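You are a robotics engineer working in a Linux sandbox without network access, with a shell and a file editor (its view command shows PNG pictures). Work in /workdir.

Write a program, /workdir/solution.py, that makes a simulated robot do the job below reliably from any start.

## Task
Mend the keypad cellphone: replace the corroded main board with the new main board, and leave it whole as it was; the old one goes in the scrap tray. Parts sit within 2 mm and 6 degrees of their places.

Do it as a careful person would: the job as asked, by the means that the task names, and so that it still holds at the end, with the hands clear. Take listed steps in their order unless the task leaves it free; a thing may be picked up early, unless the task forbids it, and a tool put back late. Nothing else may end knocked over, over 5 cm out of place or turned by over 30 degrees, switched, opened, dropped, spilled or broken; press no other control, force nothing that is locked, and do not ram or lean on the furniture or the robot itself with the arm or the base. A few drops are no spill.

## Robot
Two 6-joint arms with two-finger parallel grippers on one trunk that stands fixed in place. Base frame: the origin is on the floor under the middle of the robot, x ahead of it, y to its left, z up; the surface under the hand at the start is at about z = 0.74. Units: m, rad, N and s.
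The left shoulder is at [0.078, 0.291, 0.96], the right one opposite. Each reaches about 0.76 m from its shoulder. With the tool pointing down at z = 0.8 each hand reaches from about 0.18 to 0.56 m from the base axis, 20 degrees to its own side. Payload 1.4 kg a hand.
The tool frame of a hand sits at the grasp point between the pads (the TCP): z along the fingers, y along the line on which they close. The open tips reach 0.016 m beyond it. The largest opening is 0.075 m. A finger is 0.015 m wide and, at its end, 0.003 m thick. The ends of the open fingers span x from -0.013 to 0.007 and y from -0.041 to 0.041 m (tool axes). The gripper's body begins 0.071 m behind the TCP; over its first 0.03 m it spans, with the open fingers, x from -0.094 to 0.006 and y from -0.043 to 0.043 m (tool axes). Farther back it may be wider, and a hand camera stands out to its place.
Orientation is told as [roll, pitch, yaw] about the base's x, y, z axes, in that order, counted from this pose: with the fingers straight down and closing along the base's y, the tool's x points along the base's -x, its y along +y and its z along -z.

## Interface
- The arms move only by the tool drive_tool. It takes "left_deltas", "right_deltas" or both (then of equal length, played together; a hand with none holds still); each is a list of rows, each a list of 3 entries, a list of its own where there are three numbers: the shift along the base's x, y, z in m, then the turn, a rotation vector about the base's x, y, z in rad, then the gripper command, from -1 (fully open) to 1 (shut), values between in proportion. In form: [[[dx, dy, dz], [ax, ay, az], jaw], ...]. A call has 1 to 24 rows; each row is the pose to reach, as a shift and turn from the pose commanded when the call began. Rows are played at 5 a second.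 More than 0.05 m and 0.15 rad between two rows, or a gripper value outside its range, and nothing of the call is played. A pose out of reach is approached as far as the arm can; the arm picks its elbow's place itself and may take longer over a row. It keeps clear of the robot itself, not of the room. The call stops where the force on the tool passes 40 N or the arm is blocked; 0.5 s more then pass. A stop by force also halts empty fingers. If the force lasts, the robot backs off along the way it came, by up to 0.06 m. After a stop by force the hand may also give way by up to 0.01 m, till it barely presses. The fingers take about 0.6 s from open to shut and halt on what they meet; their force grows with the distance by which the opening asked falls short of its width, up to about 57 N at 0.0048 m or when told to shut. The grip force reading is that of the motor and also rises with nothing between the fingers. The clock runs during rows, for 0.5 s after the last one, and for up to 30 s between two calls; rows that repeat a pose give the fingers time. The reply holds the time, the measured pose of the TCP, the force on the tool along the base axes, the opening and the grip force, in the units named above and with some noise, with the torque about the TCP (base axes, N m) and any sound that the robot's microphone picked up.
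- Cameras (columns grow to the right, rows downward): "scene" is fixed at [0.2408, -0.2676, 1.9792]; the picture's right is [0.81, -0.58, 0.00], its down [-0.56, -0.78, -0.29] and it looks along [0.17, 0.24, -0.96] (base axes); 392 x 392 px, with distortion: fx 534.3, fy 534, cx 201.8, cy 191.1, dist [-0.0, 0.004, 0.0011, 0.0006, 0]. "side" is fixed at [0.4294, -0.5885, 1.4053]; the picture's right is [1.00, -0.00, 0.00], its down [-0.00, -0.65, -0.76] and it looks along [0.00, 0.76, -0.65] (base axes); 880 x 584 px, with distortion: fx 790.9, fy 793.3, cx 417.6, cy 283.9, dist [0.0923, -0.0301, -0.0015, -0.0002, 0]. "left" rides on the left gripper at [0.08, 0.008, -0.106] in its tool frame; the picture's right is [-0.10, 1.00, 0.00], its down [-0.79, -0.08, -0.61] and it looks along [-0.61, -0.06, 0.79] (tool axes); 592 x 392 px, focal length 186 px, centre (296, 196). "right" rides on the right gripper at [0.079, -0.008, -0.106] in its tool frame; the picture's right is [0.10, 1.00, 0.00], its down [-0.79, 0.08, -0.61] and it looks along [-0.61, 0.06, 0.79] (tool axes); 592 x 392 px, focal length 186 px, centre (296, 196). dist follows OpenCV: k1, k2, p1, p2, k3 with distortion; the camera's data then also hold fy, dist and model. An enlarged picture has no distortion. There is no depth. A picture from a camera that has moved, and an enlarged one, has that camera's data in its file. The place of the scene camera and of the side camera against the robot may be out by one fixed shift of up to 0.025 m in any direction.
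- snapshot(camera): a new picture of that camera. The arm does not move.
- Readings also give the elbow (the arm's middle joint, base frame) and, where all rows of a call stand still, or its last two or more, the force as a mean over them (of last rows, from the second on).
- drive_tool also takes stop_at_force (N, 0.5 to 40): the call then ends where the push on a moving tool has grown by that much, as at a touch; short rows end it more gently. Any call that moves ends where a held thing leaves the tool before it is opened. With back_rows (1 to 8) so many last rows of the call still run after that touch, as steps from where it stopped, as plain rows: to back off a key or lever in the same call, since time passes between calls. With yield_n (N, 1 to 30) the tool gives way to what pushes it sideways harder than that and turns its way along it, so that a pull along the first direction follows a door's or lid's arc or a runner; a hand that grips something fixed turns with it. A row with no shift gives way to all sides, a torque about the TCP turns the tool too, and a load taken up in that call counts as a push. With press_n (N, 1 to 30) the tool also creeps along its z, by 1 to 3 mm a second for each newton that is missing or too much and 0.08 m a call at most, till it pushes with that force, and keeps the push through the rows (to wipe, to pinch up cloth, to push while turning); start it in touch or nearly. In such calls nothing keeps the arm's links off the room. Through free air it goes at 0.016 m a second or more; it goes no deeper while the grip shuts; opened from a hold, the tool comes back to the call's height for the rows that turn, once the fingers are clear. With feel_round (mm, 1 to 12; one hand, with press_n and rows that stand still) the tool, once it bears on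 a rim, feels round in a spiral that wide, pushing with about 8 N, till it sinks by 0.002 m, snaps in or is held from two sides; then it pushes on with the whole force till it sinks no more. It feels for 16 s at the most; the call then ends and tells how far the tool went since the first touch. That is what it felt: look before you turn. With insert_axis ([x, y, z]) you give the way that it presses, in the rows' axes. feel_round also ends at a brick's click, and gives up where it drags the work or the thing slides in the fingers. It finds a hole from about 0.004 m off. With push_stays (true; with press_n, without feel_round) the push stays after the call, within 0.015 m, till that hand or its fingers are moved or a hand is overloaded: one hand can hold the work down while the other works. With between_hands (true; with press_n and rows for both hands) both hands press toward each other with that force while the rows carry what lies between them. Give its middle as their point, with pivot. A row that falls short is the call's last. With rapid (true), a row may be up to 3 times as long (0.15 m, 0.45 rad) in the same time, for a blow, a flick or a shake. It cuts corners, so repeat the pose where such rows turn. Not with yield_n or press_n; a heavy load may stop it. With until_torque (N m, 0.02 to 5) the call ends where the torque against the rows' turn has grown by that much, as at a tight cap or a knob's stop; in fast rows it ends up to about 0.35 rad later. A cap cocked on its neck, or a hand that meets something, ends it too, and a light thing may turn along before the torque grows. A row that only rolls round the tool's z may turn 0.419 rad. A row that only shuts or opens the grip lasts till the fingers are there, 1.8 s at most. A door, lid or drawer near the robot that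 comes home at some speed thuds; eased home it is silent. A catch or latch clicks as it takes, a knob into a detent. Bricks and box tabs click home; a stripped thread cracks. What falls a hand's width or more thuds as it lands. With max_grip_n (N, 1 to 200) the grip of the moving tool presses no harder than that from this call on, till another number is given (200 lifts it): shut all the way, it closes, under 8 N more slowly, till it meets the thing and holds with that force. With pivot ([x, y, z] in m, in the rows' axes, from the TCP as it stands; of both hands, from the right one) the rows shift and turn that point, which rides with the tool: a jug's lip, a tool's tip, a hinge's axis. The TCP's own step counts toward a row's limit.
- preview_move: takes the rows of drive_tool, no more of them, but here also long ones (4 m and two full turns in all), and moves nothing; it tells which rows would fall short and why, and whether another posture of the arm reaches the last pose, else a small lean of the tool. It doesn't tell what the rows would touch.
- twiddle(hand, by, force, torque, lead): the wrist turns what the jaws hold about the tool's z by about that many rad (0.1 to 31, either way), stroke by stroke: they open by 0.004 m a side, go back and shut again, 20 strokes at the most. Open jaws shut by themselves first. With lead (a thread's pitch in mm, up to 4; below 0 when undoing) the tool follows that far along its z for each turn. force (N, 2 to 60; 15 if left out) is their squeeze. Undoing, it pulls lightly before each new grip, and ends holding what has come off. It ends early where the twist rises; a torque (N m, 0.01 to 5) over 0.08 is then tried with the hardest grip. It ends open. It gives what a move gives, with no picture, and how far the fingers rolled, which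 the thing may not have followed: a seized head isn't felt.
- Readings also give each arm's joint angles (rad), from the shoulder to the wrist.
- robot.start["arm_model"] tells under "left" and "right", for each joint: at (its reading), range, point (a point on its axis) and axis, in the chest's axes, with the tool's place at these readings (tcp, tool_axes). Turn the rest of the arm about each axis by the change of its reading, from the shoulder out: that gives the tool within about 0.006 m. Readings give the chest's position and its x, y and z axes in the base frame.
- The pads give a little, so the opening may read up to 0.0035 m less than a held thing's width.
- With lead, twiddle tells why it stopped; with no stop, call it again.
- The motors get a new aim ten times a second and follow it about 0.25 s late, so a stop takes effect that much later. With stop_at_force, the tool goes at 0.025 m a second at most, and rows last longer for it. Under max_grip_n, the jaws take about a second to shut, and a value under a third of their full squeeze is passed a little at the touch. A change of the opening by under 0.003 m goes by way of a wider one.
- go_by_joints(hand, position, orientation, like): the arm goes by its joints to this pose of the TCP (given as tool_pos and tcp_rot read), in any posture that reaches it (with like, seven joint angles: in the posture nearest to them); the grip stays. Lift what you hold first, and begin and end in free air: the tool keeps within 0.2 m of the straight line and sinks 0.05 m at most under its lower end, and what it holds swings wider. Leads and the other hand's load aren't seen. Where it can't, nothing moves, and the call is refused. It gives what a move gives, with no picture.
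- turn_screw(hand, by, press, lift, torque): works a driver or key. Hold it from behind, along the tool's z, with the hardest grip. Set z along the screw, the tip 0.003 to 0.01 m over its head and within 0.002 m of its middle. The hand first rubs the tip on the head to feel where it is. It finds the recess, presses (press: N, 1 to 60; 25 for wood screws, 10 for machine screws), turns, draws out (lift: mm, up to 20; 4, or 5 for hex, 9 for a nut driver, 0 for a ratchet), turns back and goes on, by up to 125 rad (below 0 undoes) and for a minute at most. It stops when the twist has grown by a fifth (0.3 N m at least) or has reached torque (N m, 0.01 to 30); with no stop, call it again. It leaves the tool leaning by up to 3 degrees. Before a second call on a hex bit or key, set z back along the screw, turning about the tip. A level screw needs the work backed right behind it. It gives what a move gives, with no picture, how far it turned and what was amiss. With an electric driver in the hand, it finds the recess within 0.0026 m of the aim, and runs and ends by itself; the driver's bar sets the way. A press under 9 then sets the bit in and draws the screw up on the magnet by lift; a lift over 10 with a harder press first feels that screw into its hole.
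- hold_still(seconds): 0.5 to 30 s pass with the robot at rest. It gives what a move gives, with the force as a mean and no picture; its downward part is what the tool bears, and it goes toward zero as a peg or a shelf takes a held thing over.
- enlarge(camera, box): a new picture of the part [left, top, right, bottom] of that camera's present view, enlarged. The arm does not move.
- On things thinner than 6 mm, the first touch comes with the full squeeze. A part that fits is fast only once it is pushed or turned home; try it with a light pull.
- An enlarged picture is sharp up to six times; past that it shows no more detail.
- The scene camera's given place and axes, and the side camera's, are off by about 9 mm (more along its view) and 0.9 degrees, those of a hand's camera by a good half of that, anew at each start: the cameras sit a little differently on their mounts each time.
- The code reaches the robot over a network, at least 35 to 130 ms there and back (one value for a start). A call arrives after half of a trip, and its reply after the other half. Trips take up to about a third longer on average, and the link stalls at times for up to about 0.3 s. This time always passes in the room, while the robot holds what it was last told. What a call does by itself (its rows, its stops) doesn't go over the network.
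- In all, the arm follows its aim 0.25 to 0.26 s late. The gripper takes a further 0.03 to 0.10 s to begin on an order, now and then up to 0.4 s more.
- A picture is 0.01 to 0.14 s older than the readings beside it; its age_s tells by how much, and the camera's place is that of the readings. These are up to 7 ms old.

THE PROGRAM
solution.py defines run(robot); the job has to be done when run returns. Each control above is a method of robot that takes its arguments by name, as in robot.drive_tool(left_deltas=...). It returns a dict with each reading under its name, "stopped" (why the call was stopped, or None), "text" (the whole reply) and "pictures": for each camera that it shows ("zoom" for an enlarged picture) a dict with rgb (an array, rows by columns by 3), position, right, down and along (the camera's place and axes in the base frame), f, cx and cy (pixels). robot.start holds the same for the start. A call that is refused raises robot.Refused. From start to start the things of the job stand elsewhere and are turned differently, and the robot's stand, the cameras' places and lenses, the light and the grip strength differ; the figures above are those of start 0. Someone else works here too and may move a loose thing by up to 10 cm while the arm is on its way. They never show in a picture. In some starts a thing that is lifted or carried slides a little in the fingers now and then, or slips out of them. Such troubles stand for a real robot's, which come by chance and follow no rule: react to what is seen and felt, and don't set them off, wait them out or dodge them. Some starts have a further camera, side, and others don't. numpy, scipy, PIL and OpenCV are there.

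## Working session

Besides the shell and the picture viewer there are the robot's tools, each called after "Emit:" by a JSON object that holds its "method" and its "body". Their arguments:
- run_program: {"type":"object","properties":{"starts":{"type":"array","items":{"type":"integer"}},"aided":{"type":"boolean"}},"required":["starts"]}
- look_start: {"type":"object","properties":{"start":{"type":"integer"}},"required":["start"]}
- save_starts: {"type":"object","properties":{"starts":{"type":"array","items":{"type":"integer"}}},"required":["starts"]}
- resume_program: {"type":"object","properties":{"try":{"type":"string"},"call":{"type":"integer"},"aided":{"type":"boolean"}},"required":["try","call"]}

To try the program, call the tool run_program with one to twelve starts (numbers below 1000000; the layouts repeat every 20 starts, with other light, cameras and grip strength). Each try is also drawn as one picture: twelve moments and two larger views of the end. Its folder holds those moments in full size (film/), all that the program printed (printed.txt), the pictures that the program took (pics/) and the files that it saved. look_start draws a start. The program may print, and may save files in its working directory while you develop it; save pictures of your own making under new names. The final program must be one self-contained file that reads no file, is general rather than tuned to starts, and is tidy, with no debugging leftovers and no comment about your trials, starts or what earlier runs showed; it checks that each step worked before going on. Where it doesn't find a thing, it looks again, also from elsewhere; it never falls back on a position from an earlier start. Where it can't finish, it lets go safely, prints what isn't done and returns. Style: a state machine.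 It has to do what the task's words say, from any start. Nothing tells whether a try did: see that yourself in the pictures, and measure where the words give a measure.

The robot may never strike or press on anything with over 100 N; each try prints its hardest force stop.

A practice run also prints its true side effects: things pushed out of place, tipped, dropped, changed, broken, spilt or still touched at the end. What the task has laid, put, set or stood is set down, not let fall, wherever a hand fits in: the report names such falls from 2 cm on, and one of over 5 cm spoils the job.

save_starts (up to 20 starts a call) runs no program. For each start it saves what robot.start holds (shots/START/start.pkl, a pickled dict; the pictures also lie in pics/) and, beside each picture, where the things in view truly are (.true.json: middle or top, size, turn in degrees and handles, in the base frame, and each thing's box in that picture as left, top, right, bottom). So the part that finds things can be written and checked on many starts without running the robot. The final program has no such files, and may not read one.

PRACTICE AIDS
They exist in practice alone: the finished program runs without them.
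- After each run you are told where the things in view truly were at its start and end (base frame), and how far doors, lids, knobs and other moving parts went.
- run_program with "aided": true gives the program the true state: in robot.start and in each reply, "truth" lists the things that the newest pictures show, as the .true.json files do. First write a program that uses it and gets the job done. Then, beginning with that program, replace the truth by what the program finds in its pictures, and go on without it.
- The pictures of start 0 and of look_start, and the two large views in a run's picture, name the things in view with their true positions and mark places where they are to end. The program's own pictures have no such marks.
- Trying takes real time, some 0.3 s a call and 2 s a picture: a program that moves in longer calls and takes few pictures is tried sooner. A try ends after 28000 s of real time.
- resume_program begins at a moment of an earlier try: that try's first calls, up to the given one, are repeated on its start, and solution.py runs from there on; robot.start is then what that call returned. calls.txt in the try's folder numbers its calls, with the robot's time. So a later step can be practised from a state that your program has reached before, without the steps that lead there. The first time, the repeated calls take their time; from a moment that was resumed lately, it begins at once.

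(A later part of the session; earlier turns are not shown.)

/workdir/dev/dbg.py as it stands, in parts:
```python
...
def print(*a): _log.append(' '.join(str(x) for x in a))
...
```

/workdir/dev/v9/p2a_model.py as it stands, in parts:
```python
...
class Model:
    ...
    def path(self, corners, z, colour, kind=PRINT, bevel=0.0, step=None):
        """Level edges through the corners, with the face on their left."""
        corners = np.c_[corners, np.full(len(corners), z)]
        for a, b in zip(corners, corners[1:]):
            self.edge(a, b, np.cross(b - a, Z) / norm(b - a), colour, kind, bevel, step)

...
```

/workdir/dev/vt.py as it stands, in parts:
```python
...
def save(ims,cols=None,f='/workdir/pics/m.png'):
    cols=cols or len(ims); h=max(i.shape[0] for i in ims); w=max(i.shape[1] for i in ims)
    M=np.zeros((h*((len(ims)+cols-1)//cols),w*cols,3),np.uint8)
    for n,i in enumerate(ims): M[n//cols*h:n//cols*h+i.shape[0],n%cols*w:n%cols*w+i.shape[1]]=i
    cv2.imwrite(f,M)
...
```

Emit:
{"method": "run_program", "body": {"starts": [230,231,232,233,234,235,236,237,238,239], "aided": false}}

```text
start 230: the program ran to its end; ended at 345 s after 331 calls; force stops 0; side effects: none; picture: runs/042_start230/film.png
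truly, at the start (base frame, m): new main board middle [0.528, -0.016, 0.76], turned -45.0 degrees; front shell middle [0.432, 0.08, 0.771], turned -45.0 degrees; orange back cover middle [0.432, 0.08, 0.78], turned -45.0 degrees; scrap top [0.612, -0.1, 0.752], turned -45.0 degrees; phone holder middle [0.432, 0.08, 0.758], turned -45.0 degrees; repair board middle [0.418, 0.066, 0.748], turned -45.0 degrees; repair leaflet middle [0.581, 0.276, 0.873], turned -49.0 degrees; scrap tray middle [0.612, -0.1, 0.76], turned -45.0 degrees
truly, at the end (base frame, m): new main board middle [0.432, 0.08, 0.776], turned -45.0 degrees; keypad phone battery middle [0.416, 0.063, 0.779], turned -45.0 degrees; loudspeaker middle [0.464, 0.111, 0.78], turned -45.0 degrees; front shell middle [0.432, 0.08, 0.771], turned -45.0 degrees; inner frame middle [0.432, 0.08, 0.778], turned -45.0 degrees; orange back cover middle [0.432, 0.08, 0.78], turned -45.0 degrees; corroded main board middle [0.611, -0.103, 0.756], turned -45.0 degrees; scrap top [0.612, -0.1, 0.752], turned -45.0 degrees; repair leaflet middle [0.581, 0.276, 0.873], turned -49.0 degrees; phone holder middle [0.432, 0.08, 0.758], turned -45.0 degrees; repair board middle [0.418, 0.066, 0.748], turned -45.0 degrees
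The phone has its new main board and is closed; the corroded board is in the scrap tray.

start 231: the program ran to its end; ended at 364 s after 322 calls; force stops 0; side effects: none; picture: runs/042_start231/film.png
truly, at the start (base frame, m): new main board middle [0.563, 0.091, 0.76], turned -45.0 degrees; front shell middle [0.467, 0.186, 0.771], turned -45.0 degrees; orange back cover middle [0.467, 0.186, 0.78], turned -45.0 degrees; scrap top [0.637, 0.028, 0.752], turned -53.0 degrees; phone holder middle [0.467, 0.186, 0.758], turned -45.0 degrees; repair board middle [0.453, 0.172, 0.748], turned -45.0 degrees; repair leaflet middle [0.628, 0.364, 0.873], turned -48.0 degrees; scrap tray middle [0.637, 0.028, 0.76], turned -53.0 degrees
truly, at the end (base frame, m): new main board middle [0.468, 0.186, 0.776], turned -45.0 degrees; keypad phone battery middle [0.451, 0.17, 0.779], turned -45.0 degrees; loudspeaker middle [0.499, 0.218, 0.78], turned -45.0 degrees; front shell middle [0.468, 0.186, 0.771], turned -45.0 degrees; inner frame middle [0.468, 0.186, 0.778], turned -45.0 degrees; orange back cover middle [0.468, 0.186, 0.78], turned -45.0 degrees; corroded main board middle [0.634, 0.026, 0.756], turned -53.0 degrees; scrap top [0.637, 0.028, 0.752], turned -53.0 degrees; phone holder middle [0.468, 0.186, 0.758], turned -45.0 degrees; repair board middle [0.453, 0.172, 0.748], turned -45.0 degrees; repair leaflet middle [0.628, 0.364, 0.873], turned -48.0 degrees
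The phone has its new main board and is closed; the corroded board is in the scrap tray.

start 232: the program ran to its end; ended at 377 s after 326 calls; force stops 0; side effects: none; picture: runs/042_start232/film.png
truly, at the start (base frame, m): new main board middle [0.598, -0.015, 0.76], turned -45.0 degrees; front shell middle [0.503, 0.08, 0.771], turned -45.0 degrees; orange back cover middle [0.503, 0.08, 0.78], turned -45.0 degrees; scrap top [0.683, -0.1, 0.752], turned -45.0 degrees; phone holder middle [0.503, 0.08, 0.758], turned -45.0 degrees; repair board middle [0.489, 0.066, 0.748], turned -45.0 degrees; repair leaflet middle [0.671, 0.249, 0.873], turned -42.0 degrees
truly, at the end (base frame, m): new main board middle [0.503, 0.08, 0.776], turned -45.0 degrees; keypad phone battery middle [0.486, 0.064, 0.779], turned -45.0 degrees; loudspeaker middle [0.534, 0.112, 0.78], turned -45.0 degrees; front shell middle [0.503, 0.08, 0.771], turned -45.0 degrees; inner frame middle [0.503, 0.08, 0.778], turned -45.0 degrees; orange back cover middle [0.503, 0.08, 0.78], turned -45.0 degrees; corroded main board middle [0.681, -0.103, 0.756], turned -45.0 degrees; scrap top [0.683, -0.1, 0.752], turned -45.0 degrees; phone holder middle [0.503, 0.08, 0.758], turned -45.0 degrees; repair board middle [0.489, 0.066, 0.748], turned -45.0 degrees
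truly, parts that move: return box right front ear turns from 90 (shut) to 0 (open) degrees: -0 at the start, -0 to -0 on the way, -0 at the end
The phone has its new main board and is closed; the corroded board is in the scrap tray.

start 233: the program ran to its end; ended at 365 s after 327 calls; force stops 0; side effects: none; picture: runs/042_start233/film.png
truly, at the start (base frame, m): new main board middle [0.563, 0.02, 0.76], turned -45.0 degrees; front shell middle [0.467, 0.115, 0.771], turned -45.0 degrees; orange back cover middle [0.467, 0.115, 0.78], turned -45.0 degrees; scrap top [0.648, -0.065, 0.752], turned -45.0 degrees; phone holder middle [0.467, 0.115, 0.758], turned -45.0 degrees; repair board middle [0.453, 0.101, 0.748], turned -45.0 degrees; repair leaflet middle [0.635, 0.288, 0.873], turned -43.0 degrees; scrap tray middle [0.648, -0.065, 0.76], turned -45.0 degrees
truly, at the end (base frame, m): new main board middle [0.467, 0.115, 0.776], turned -45.0 degrees; keypad phone battery middle [0.451, 0.099, 0.779], turned -45.0 degrees; loudspeaker middle [0.499, 0.147, 0.78], turned -45.0 degrees; front shell middle [0.467, 0.115, 0.771], turned -45.0 degrees; inner frame middle [0.467, 0.115, 0.778], turned -45.0 degrees; orange back cover middle [0.467, 0.115, 0.78], turned -45.0 degrees; corroded main board middle [0.645, -0.068, 0.756], turned -45.0 degrees; scrap top [0.648, -0.065, 0.752], turned -45.0 degrees; phone holder middle [0.467, 0.115, 0.758], turned -45.0 degrees; repair board middle [0.453, 0.101, 0.748], turned -45.0 degrees; repair leaflet middle [0.635, 0.288, 0.873], turned -43.0 degrees
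The phone has its new main board and is closed; the corroded board is in the scrap tray.

start 234: the program ran to its end; ended at 346 s after 320 calls; force stops 0; side effects: none; picture: runs/042_start234/film.png
truly, at the start (base frame, m): new main board middle [0.528, -0.016, 0.76], turned -45.0 degrees; front shell middle [0.432, 0.08, 0.771], turned -45.0 degrees; orange back cover middle [0.432, 0.08, 0.78], turned -45.0 degrees; scrap top [0.612, -0.1, 0.752], turned -45.0 degrees; phone holder middle [0.432, 0.08, 0.758], turned -45.0 degrees; repair board middle [0.418, 0.066, 0.748], turned -45.0 degrees; repair leaflet middle [0.602, 0.248, 0.873], turned -43.0 degrees; scrap tray middle [0.612, -0.1, 0.76], turned -45.0 degrees
truly, at the end (base frame, m): new main board middle [0.432, 0.08, 0.776], turned -45.0 degrees; keypad phone battery middle [0.416, 0.064, 0.779], turned -45.0 degrees; loudspeaker middle [0.464, 0.112, 0.78], turned -45.0 degrees; front shell middle [0.432, 0.08, 0.771], turned -45.0 degrees; inner frame middle [0.432, 0.08, 0.778], turned -45.0 degrees; orange back cover middle [0.432, 0.08, 0.78], turned -44.0 degrees; corroded main board middle [0.605, -0.101, 0.756], turned -45.0 degrees; scrap top [0.612, -0.1, 0.752], turned -45.0 degrees; phone holder middle [0.432, 0.08, 0.758], turned -45.0 degrees; repair board middle [0.418, 0.066, 0.748], turned -45.0 degrees; repair leaflet middle [0.602, 0.248, 0.873], turned -43.0 degrees
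The phone has its new main board and is closed; the corroded board is in the scrap tray.

start 235: the program ran to its end; ended at 602 s after 517 calls; force stops 0; side effects: none; picture: runs/042_start235/film.png
truly, at the start (base frame, m): new main board middle [0.563, -0.051, 0.76], turned -45.0 degrees; front shell middle [0.467, 0.045, 0.771], turned -45.0 degrees; orange back cover middle [0.467, 0.045, 0.78], turned -45.0 degrees; scrap top [0.648, -0.136, 0.752], turned -45.0 degrees; phone holder middle [0.467, 0.045, 0.758], turned -45.0 degrees; repair board middle [0.453, 0.03, 0.748], turned -45.0 degrees; repair leaflet middle [0.622, 0.22, 0.873], turned -47.0 degrees
truly, at the end (base frame, m): new main board middle [0.468, 0.045, 0.776], turned -45.0 degrees; keypad phone battery middle [0.451, 0.028, 0.779], turned -45.0 degrees; loudspeaker middle [0.5, 0.076, 0.78], turned -45.0 degrees; front shell middle [0.467, 0.045, 0.771], turned -45.0 degrees; inner frame middle [0.467, 0.045, 0.778], turned -45.0 degrees; orange back cover middle [0.467, 0.045, 0.78], turned -45.0 degrees; corroded main board middle [0.644, -0.136, 0.756], turned -45.0 degrees; scrap top [0.648, -0.136, 0.752], turned -45.0 degrees; repair leaflet middle [0.622, 0.22, 0.873], turned -47.0 degrees; phone holder middle [0.467, 0.045, 0.758], turned -45.0 degrees; repair board middle [0.453, 0.03, 0.748], turned -45.0 degrees
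carry: the inner frame slipped out of the fingers
The phone has its new main board and is closed; the corroded board is in the scrap tray.

start 236: the program ran to its end; ended at 351 s after 317 calls; force stops 0; side effects: none; picture: runs/042_start236/film.png
truly, at the start (base frame, m): new main board middle [0.563, 0.091, 0.76], turned -45.0 degrees; front shell middle [0.467, 0.186, 0.771], turned -45.0 degrees; orange back cover middle [0.467, 0.186, 0.78], turned -45.0 degrees; scrap top [0.648, 0.006, 0.752], turned -45.0 degrees; phone holder middle [0.467, 0.186, 0.758], turned -45.0 degrees; repair board middle [0.453, 0.172, 0.748], turned -45.0 degrees; repair leaflet middle [0.642, 0.351, 0.873], turned -44.0 degrees
truly, at the end (base frame, m): new main board middle [0.468, 0.186, 0.776], turned -45.0 degrees; keypad phone battery middle [0.451, 0.17, 0.779], turned -45.0 degrees; loudspeaker middle [0.499, 0.218, 0.78], turned -45.0 degrees; front shell middle [0.467, 0.186, 0.771], turned -45.0 degrees; inner frame middle [0.467, 0.186, 0.778], turned -45.0 degrees; orange back cover middle [0.467, 0.186, 0.78], turned -45.0 degrees; corroded main board middle [0.645, 0.004, 0.756], turned -45.0 degrees; scrap top [0.648, 0.006, 0.752], turned -45.0 degrees; phone holder middle [0.467, 0.186, 0.758], turned -45.0 degrees; repair board middle [0.453, 0.172, 0.748], turned -45.0 degrees; repair leaflet middle [0.642, 0.351, 0.873], turned -44.0 degrees
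The phone has its new main board and is closed; the corroded board is in the scrap tray.

start 237: the program ran to its end; ended at 347 s after 314 calls; force stops 0; side effects: none; picture: runs/042_start237/film.png
truly, at the start (base frame, m): new main board middle [0.528, -0.016, 0.76], turned -45.0 degrees; front shell middle [0.432, 0.08, 0.771], turned -45.0 degrees; orange back cover middle [0.432, 0.08, 0.78], turned -45.0 degrees; scrap top [0.612, -0.1, 0.752], turned -45.0 degrees; repair board middle [0.418, 0.066, 0.748], turned -45.0 degrees; phone holder middle [0.432, 0.08, 0.758], turned -45.0 degrees; repair leaflet middle [0.597, 0.246, 0.873], turned -43.0 degrees; scrap tray middle [0.612, -0.1, 0.76], turned -45.0 degrees
truly, at the end (base frame, m): new main board middle [0.432, 0.08, 0.776], turned -45.0 degrees; keypad phone battery middle [0.416, 0.064, 0.779], turned -45.0 degrees; loudspeaker middle [0.464, 0.112, 0.78], turned -46.0 degrees; front shell middle [0.432, 0.08, 0.771], turned -45.0 degrees; inner frame middle [0.432, 0.08, 0.778], turned -45.0 degrees; orange back cover middle [0.432, 0.08, 0.78], turned -45.0 degrees; corroded main board middle [0.607, -0.104, 0.756], turned -45.0 degrees; scrap top [0.612, -0.1, 0.752], turned -45.0 degrees; phone holder middle [0.432, 0.08, 0.758], turned -45.0 degrees; repair board middle [0.418, 0.066, 0.748], turned -45.0 degrees; repair leaflet middle [0.597, 0.246, 0.873], turned -43.0 degrees
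The phone has its new main board and is closed; the corroded board is in the scrap tray.

start 238: the program ran to its end; ended at 331 s after 309 calls; force stops 0; side effects: none; picture: runs/042_start238/film.png
truly, at the start (base frame, m): new main board middle [0.492, 0.02, 0.76], turned -45.0 degrees; front shell middle [0.397, 0.115, 0.771], turned -45.0 degrees; orange back cover middle [0.397, 0.115, 0.78], turned -45.0 degrees; scrap top [0.577, -0.065, 0.752], turned -45.0 degrees; phone holder middle [0.397, 0.115, 0.758], turned -45.0 degrees; repair board middle [0.383, 0.101, 0.748], turned -45.0 degrees; repair leaflet middle [0.554, 0.296, 0.873], turned -43.0 degrees; scrap tray middle [0.577, -0.065, 0.76], turned -45.0 degrees
truly, at the end (base frame, m): new main board middle [0.397, 0.116, 0.776], turned -45.0 degrees; keypad phone battery middle [0.38, 0.099, 0.779], turned -44.0 degrees; loudspeaker middle [0.428, 0.147, 0.78], turned -45.0 degrees; front shell middle [0.397, 0.115, 0.771], turned -45.0 degrees; inner frame middle [0.397, 0.115, 0.778], turned -45.0 degrees; orange back cover middle [0.397, 0.115, 0.78], turned -45.0 degrees; corroded main board middle [0.574, -0.068, 0.756], turned -45.0 degrees; scrap top [0.577, -0.065, 0.752], turned -45.0 degrees; phone holder middle [0.397, 0.115, 0.758], turned -45.0 degrees; repair leaflet middle [0.554, 0.296, 0.873], turned -43.0 degrees; repair board middle [0.383, 0.101, 0.748], turned -45.0 degrees
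The phone has its new main board and is closed; the corroded board is in the scrap tray.

start 239: the program ran to its end; ended at 331 s after 303 calls; force stops 0; side effects: none; picture: runs/042_start239/film.png
truly, at the start (base frame, m): new main board middle [0.492, 0.02, 0.76], turned -45.0 degrees; front shell middle [0.397, 0.115, 0.771], turned -45.0 degrees; orange back cover middle [0.397, 0.115, 0.78], turned -45.0 degrees; scrap top [0.577, -0.065, 0.752], turned -45.0 degrees; repair board middle [0.383, 0.101, 0.748], turned -45.0 degrees; phone holder middle [0.397, 0.115, 0.758], turned -45.0 degrees; repair leaflet middle [0.564, 0.275, 0.873], turned -46.0 degrees; scrap tray middle [0.577, -0.065, 0.76], turned -45.0 degrees
truly, at the end (base frame, m): new main board middle [0.397, 0.116, 0.776], turned -45.0 degrees; keypad phone battery middle [0.381, 0.099, 0.779], turned -45.0 degrees; loudspeaker middle [0.429, 0.147, 0.78], turned -45.0 degrees; front shell middle [0.397, 0.115, 0.771], turned -45.0 degrees; inner frame middle [0.397, 0.115, 0.778], turned -45.0 degrees; orange back cover middle [0.397, 0.115, 0.78], turned -45.0 degrees; corroded main board middle [0.572, -0.067, 0.756], turned -45.0 degrees; scrap top [0.577, -0.065, 0.752], turned -45.0 degrees; phone holder middle [0.397, 0.115, 0.758], turned -45.0 degrees; repair board middle [0.383, 0.101, 0.748], turned -45.0 degrees; repair leaflet middle [0.564, 0.275, 0.873], turned -46.0 degrees
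truly, parts that move: return box right front ear turns from 90 (shut) to 0 (open) degrees: -0 at the start, -0 to -0 on the way, -0 at the end; return box right side turns from 90 (shut) to 0 (open) degrees: 0 at the start, 0 to 0 on the way, 0 at the end
The phone has its new main board and is closed; the corroded board is in the scrap tray.
```

View /workdir/runs/042_start235/film.png

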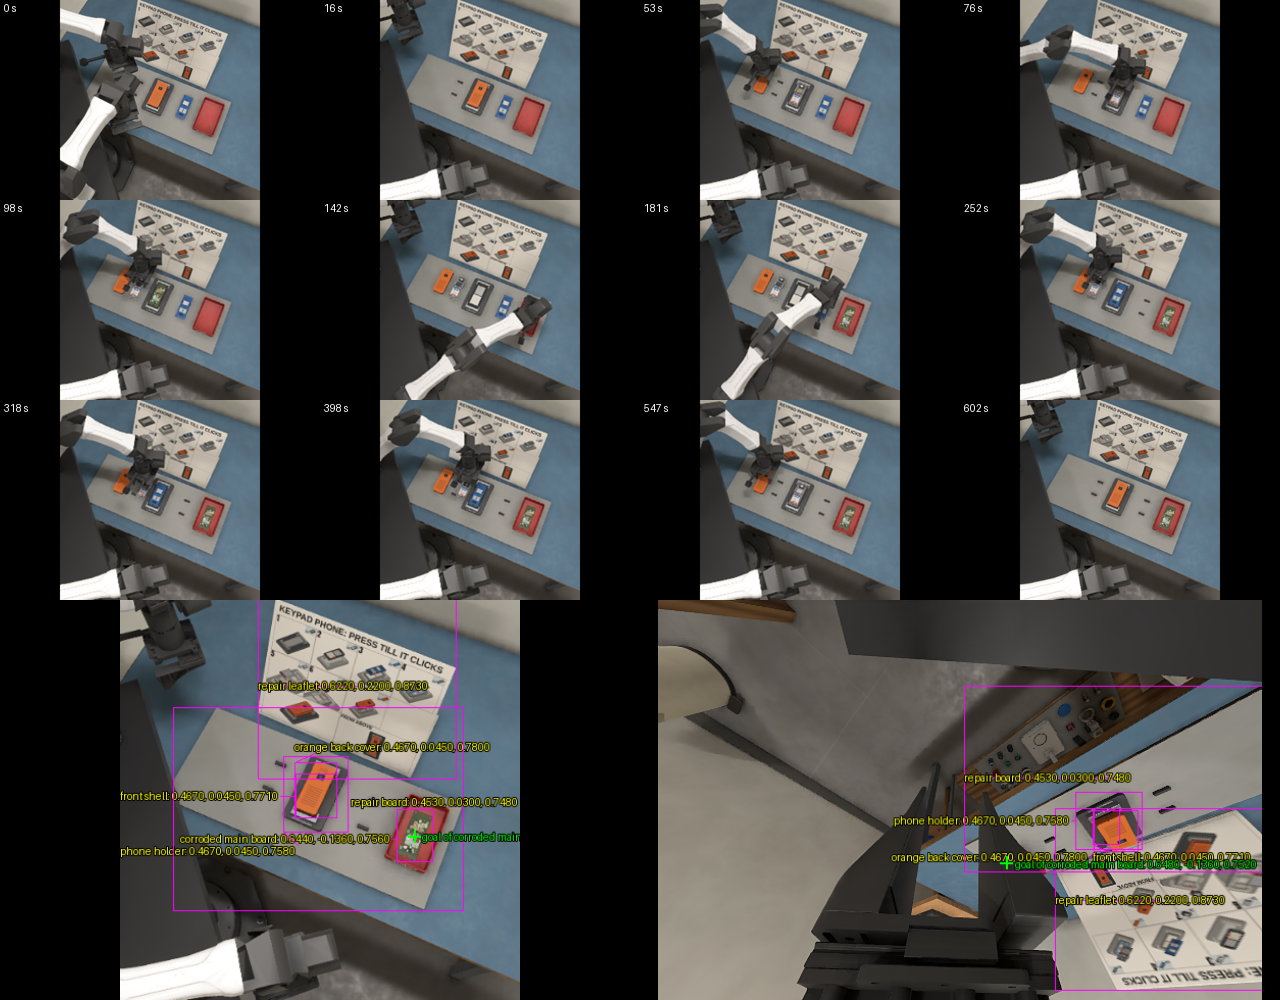

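```bash
cd /workdir; md5sum solution.py runs/041_start220/solution.py runs/042_start239/solution.py; cat runs/04[12]_start*/printed.txt | sort | uniq -c; grep -nE "^(import|from) |open\(|pickle|truth" solution.py
```

```text
3f4bcc5cc4def14d4c495aaca0ae659e  solution.py
3f4bcc5cc4def14d4c495aaca0ae659e  runs/041_start220/solution.py
3f4bcc5cc4def14d4c495aaca0ae659e  runs/042_start239/solution.py
     20 The phone has its new main board and is closed; the corroded board is in the scrap tray.
      1 carry: the inner frame slipped out of the fingers
7:from collections import Counter, namedtuple
9:import cv2
10:import numpy as np
11:from scipy.spatial.transform import Rotation
```

```bash
cd /workdir/dev; python3 - <<'EOF'
import glob,os
from PIL import Image,ImageDraw
d='/workdir/runs/042_start235'
t=[float(l.split()[1]) for l in open(d+'/calls.txt') if l.split()[-1] in('snapshot','enlarge')]
fs=sorted([f for f in glob.glob(d+'/pics/*.png') if '/000_' not in f],key=lambda f:int(os.path.basename(f).split('_')[0]))
print(len(t),len(fs))
z=[(a,f) for a,f in zip(t,fs) if 'zoom' in f]
pick=[min(z,key=lambda p:abs(p[0]-s)) for s in (258,268,280,300,330,360,400,430,460,490,515,535)]
w,h=395,262
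M=Image.new('RGB',(3*w,4*h))
for i,(a,f) in enumerate(pick):
    im=Image.open(f).convert('RGB'); im.thumbnail((w,h)); ImageDraw.Draw(im).text((3,3),f'{a:.0f}s',fill=(255,255,0)); M.paste(im,(i%3*w,i//3*h))
M.save('/workdir/pics/m.png')
EOF
```

```text
240 240
```

View /workdir/pics/m.png

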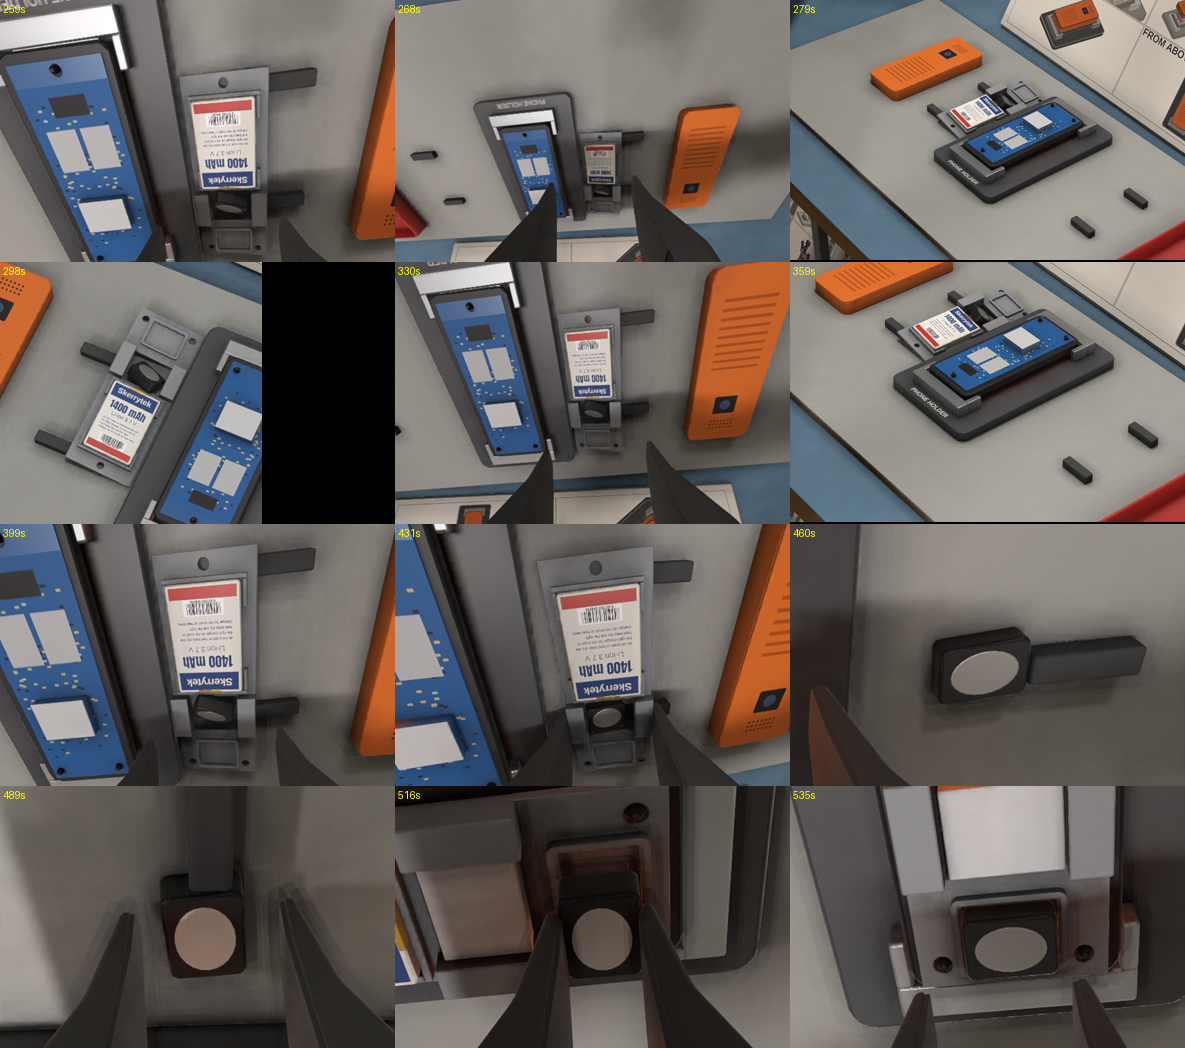

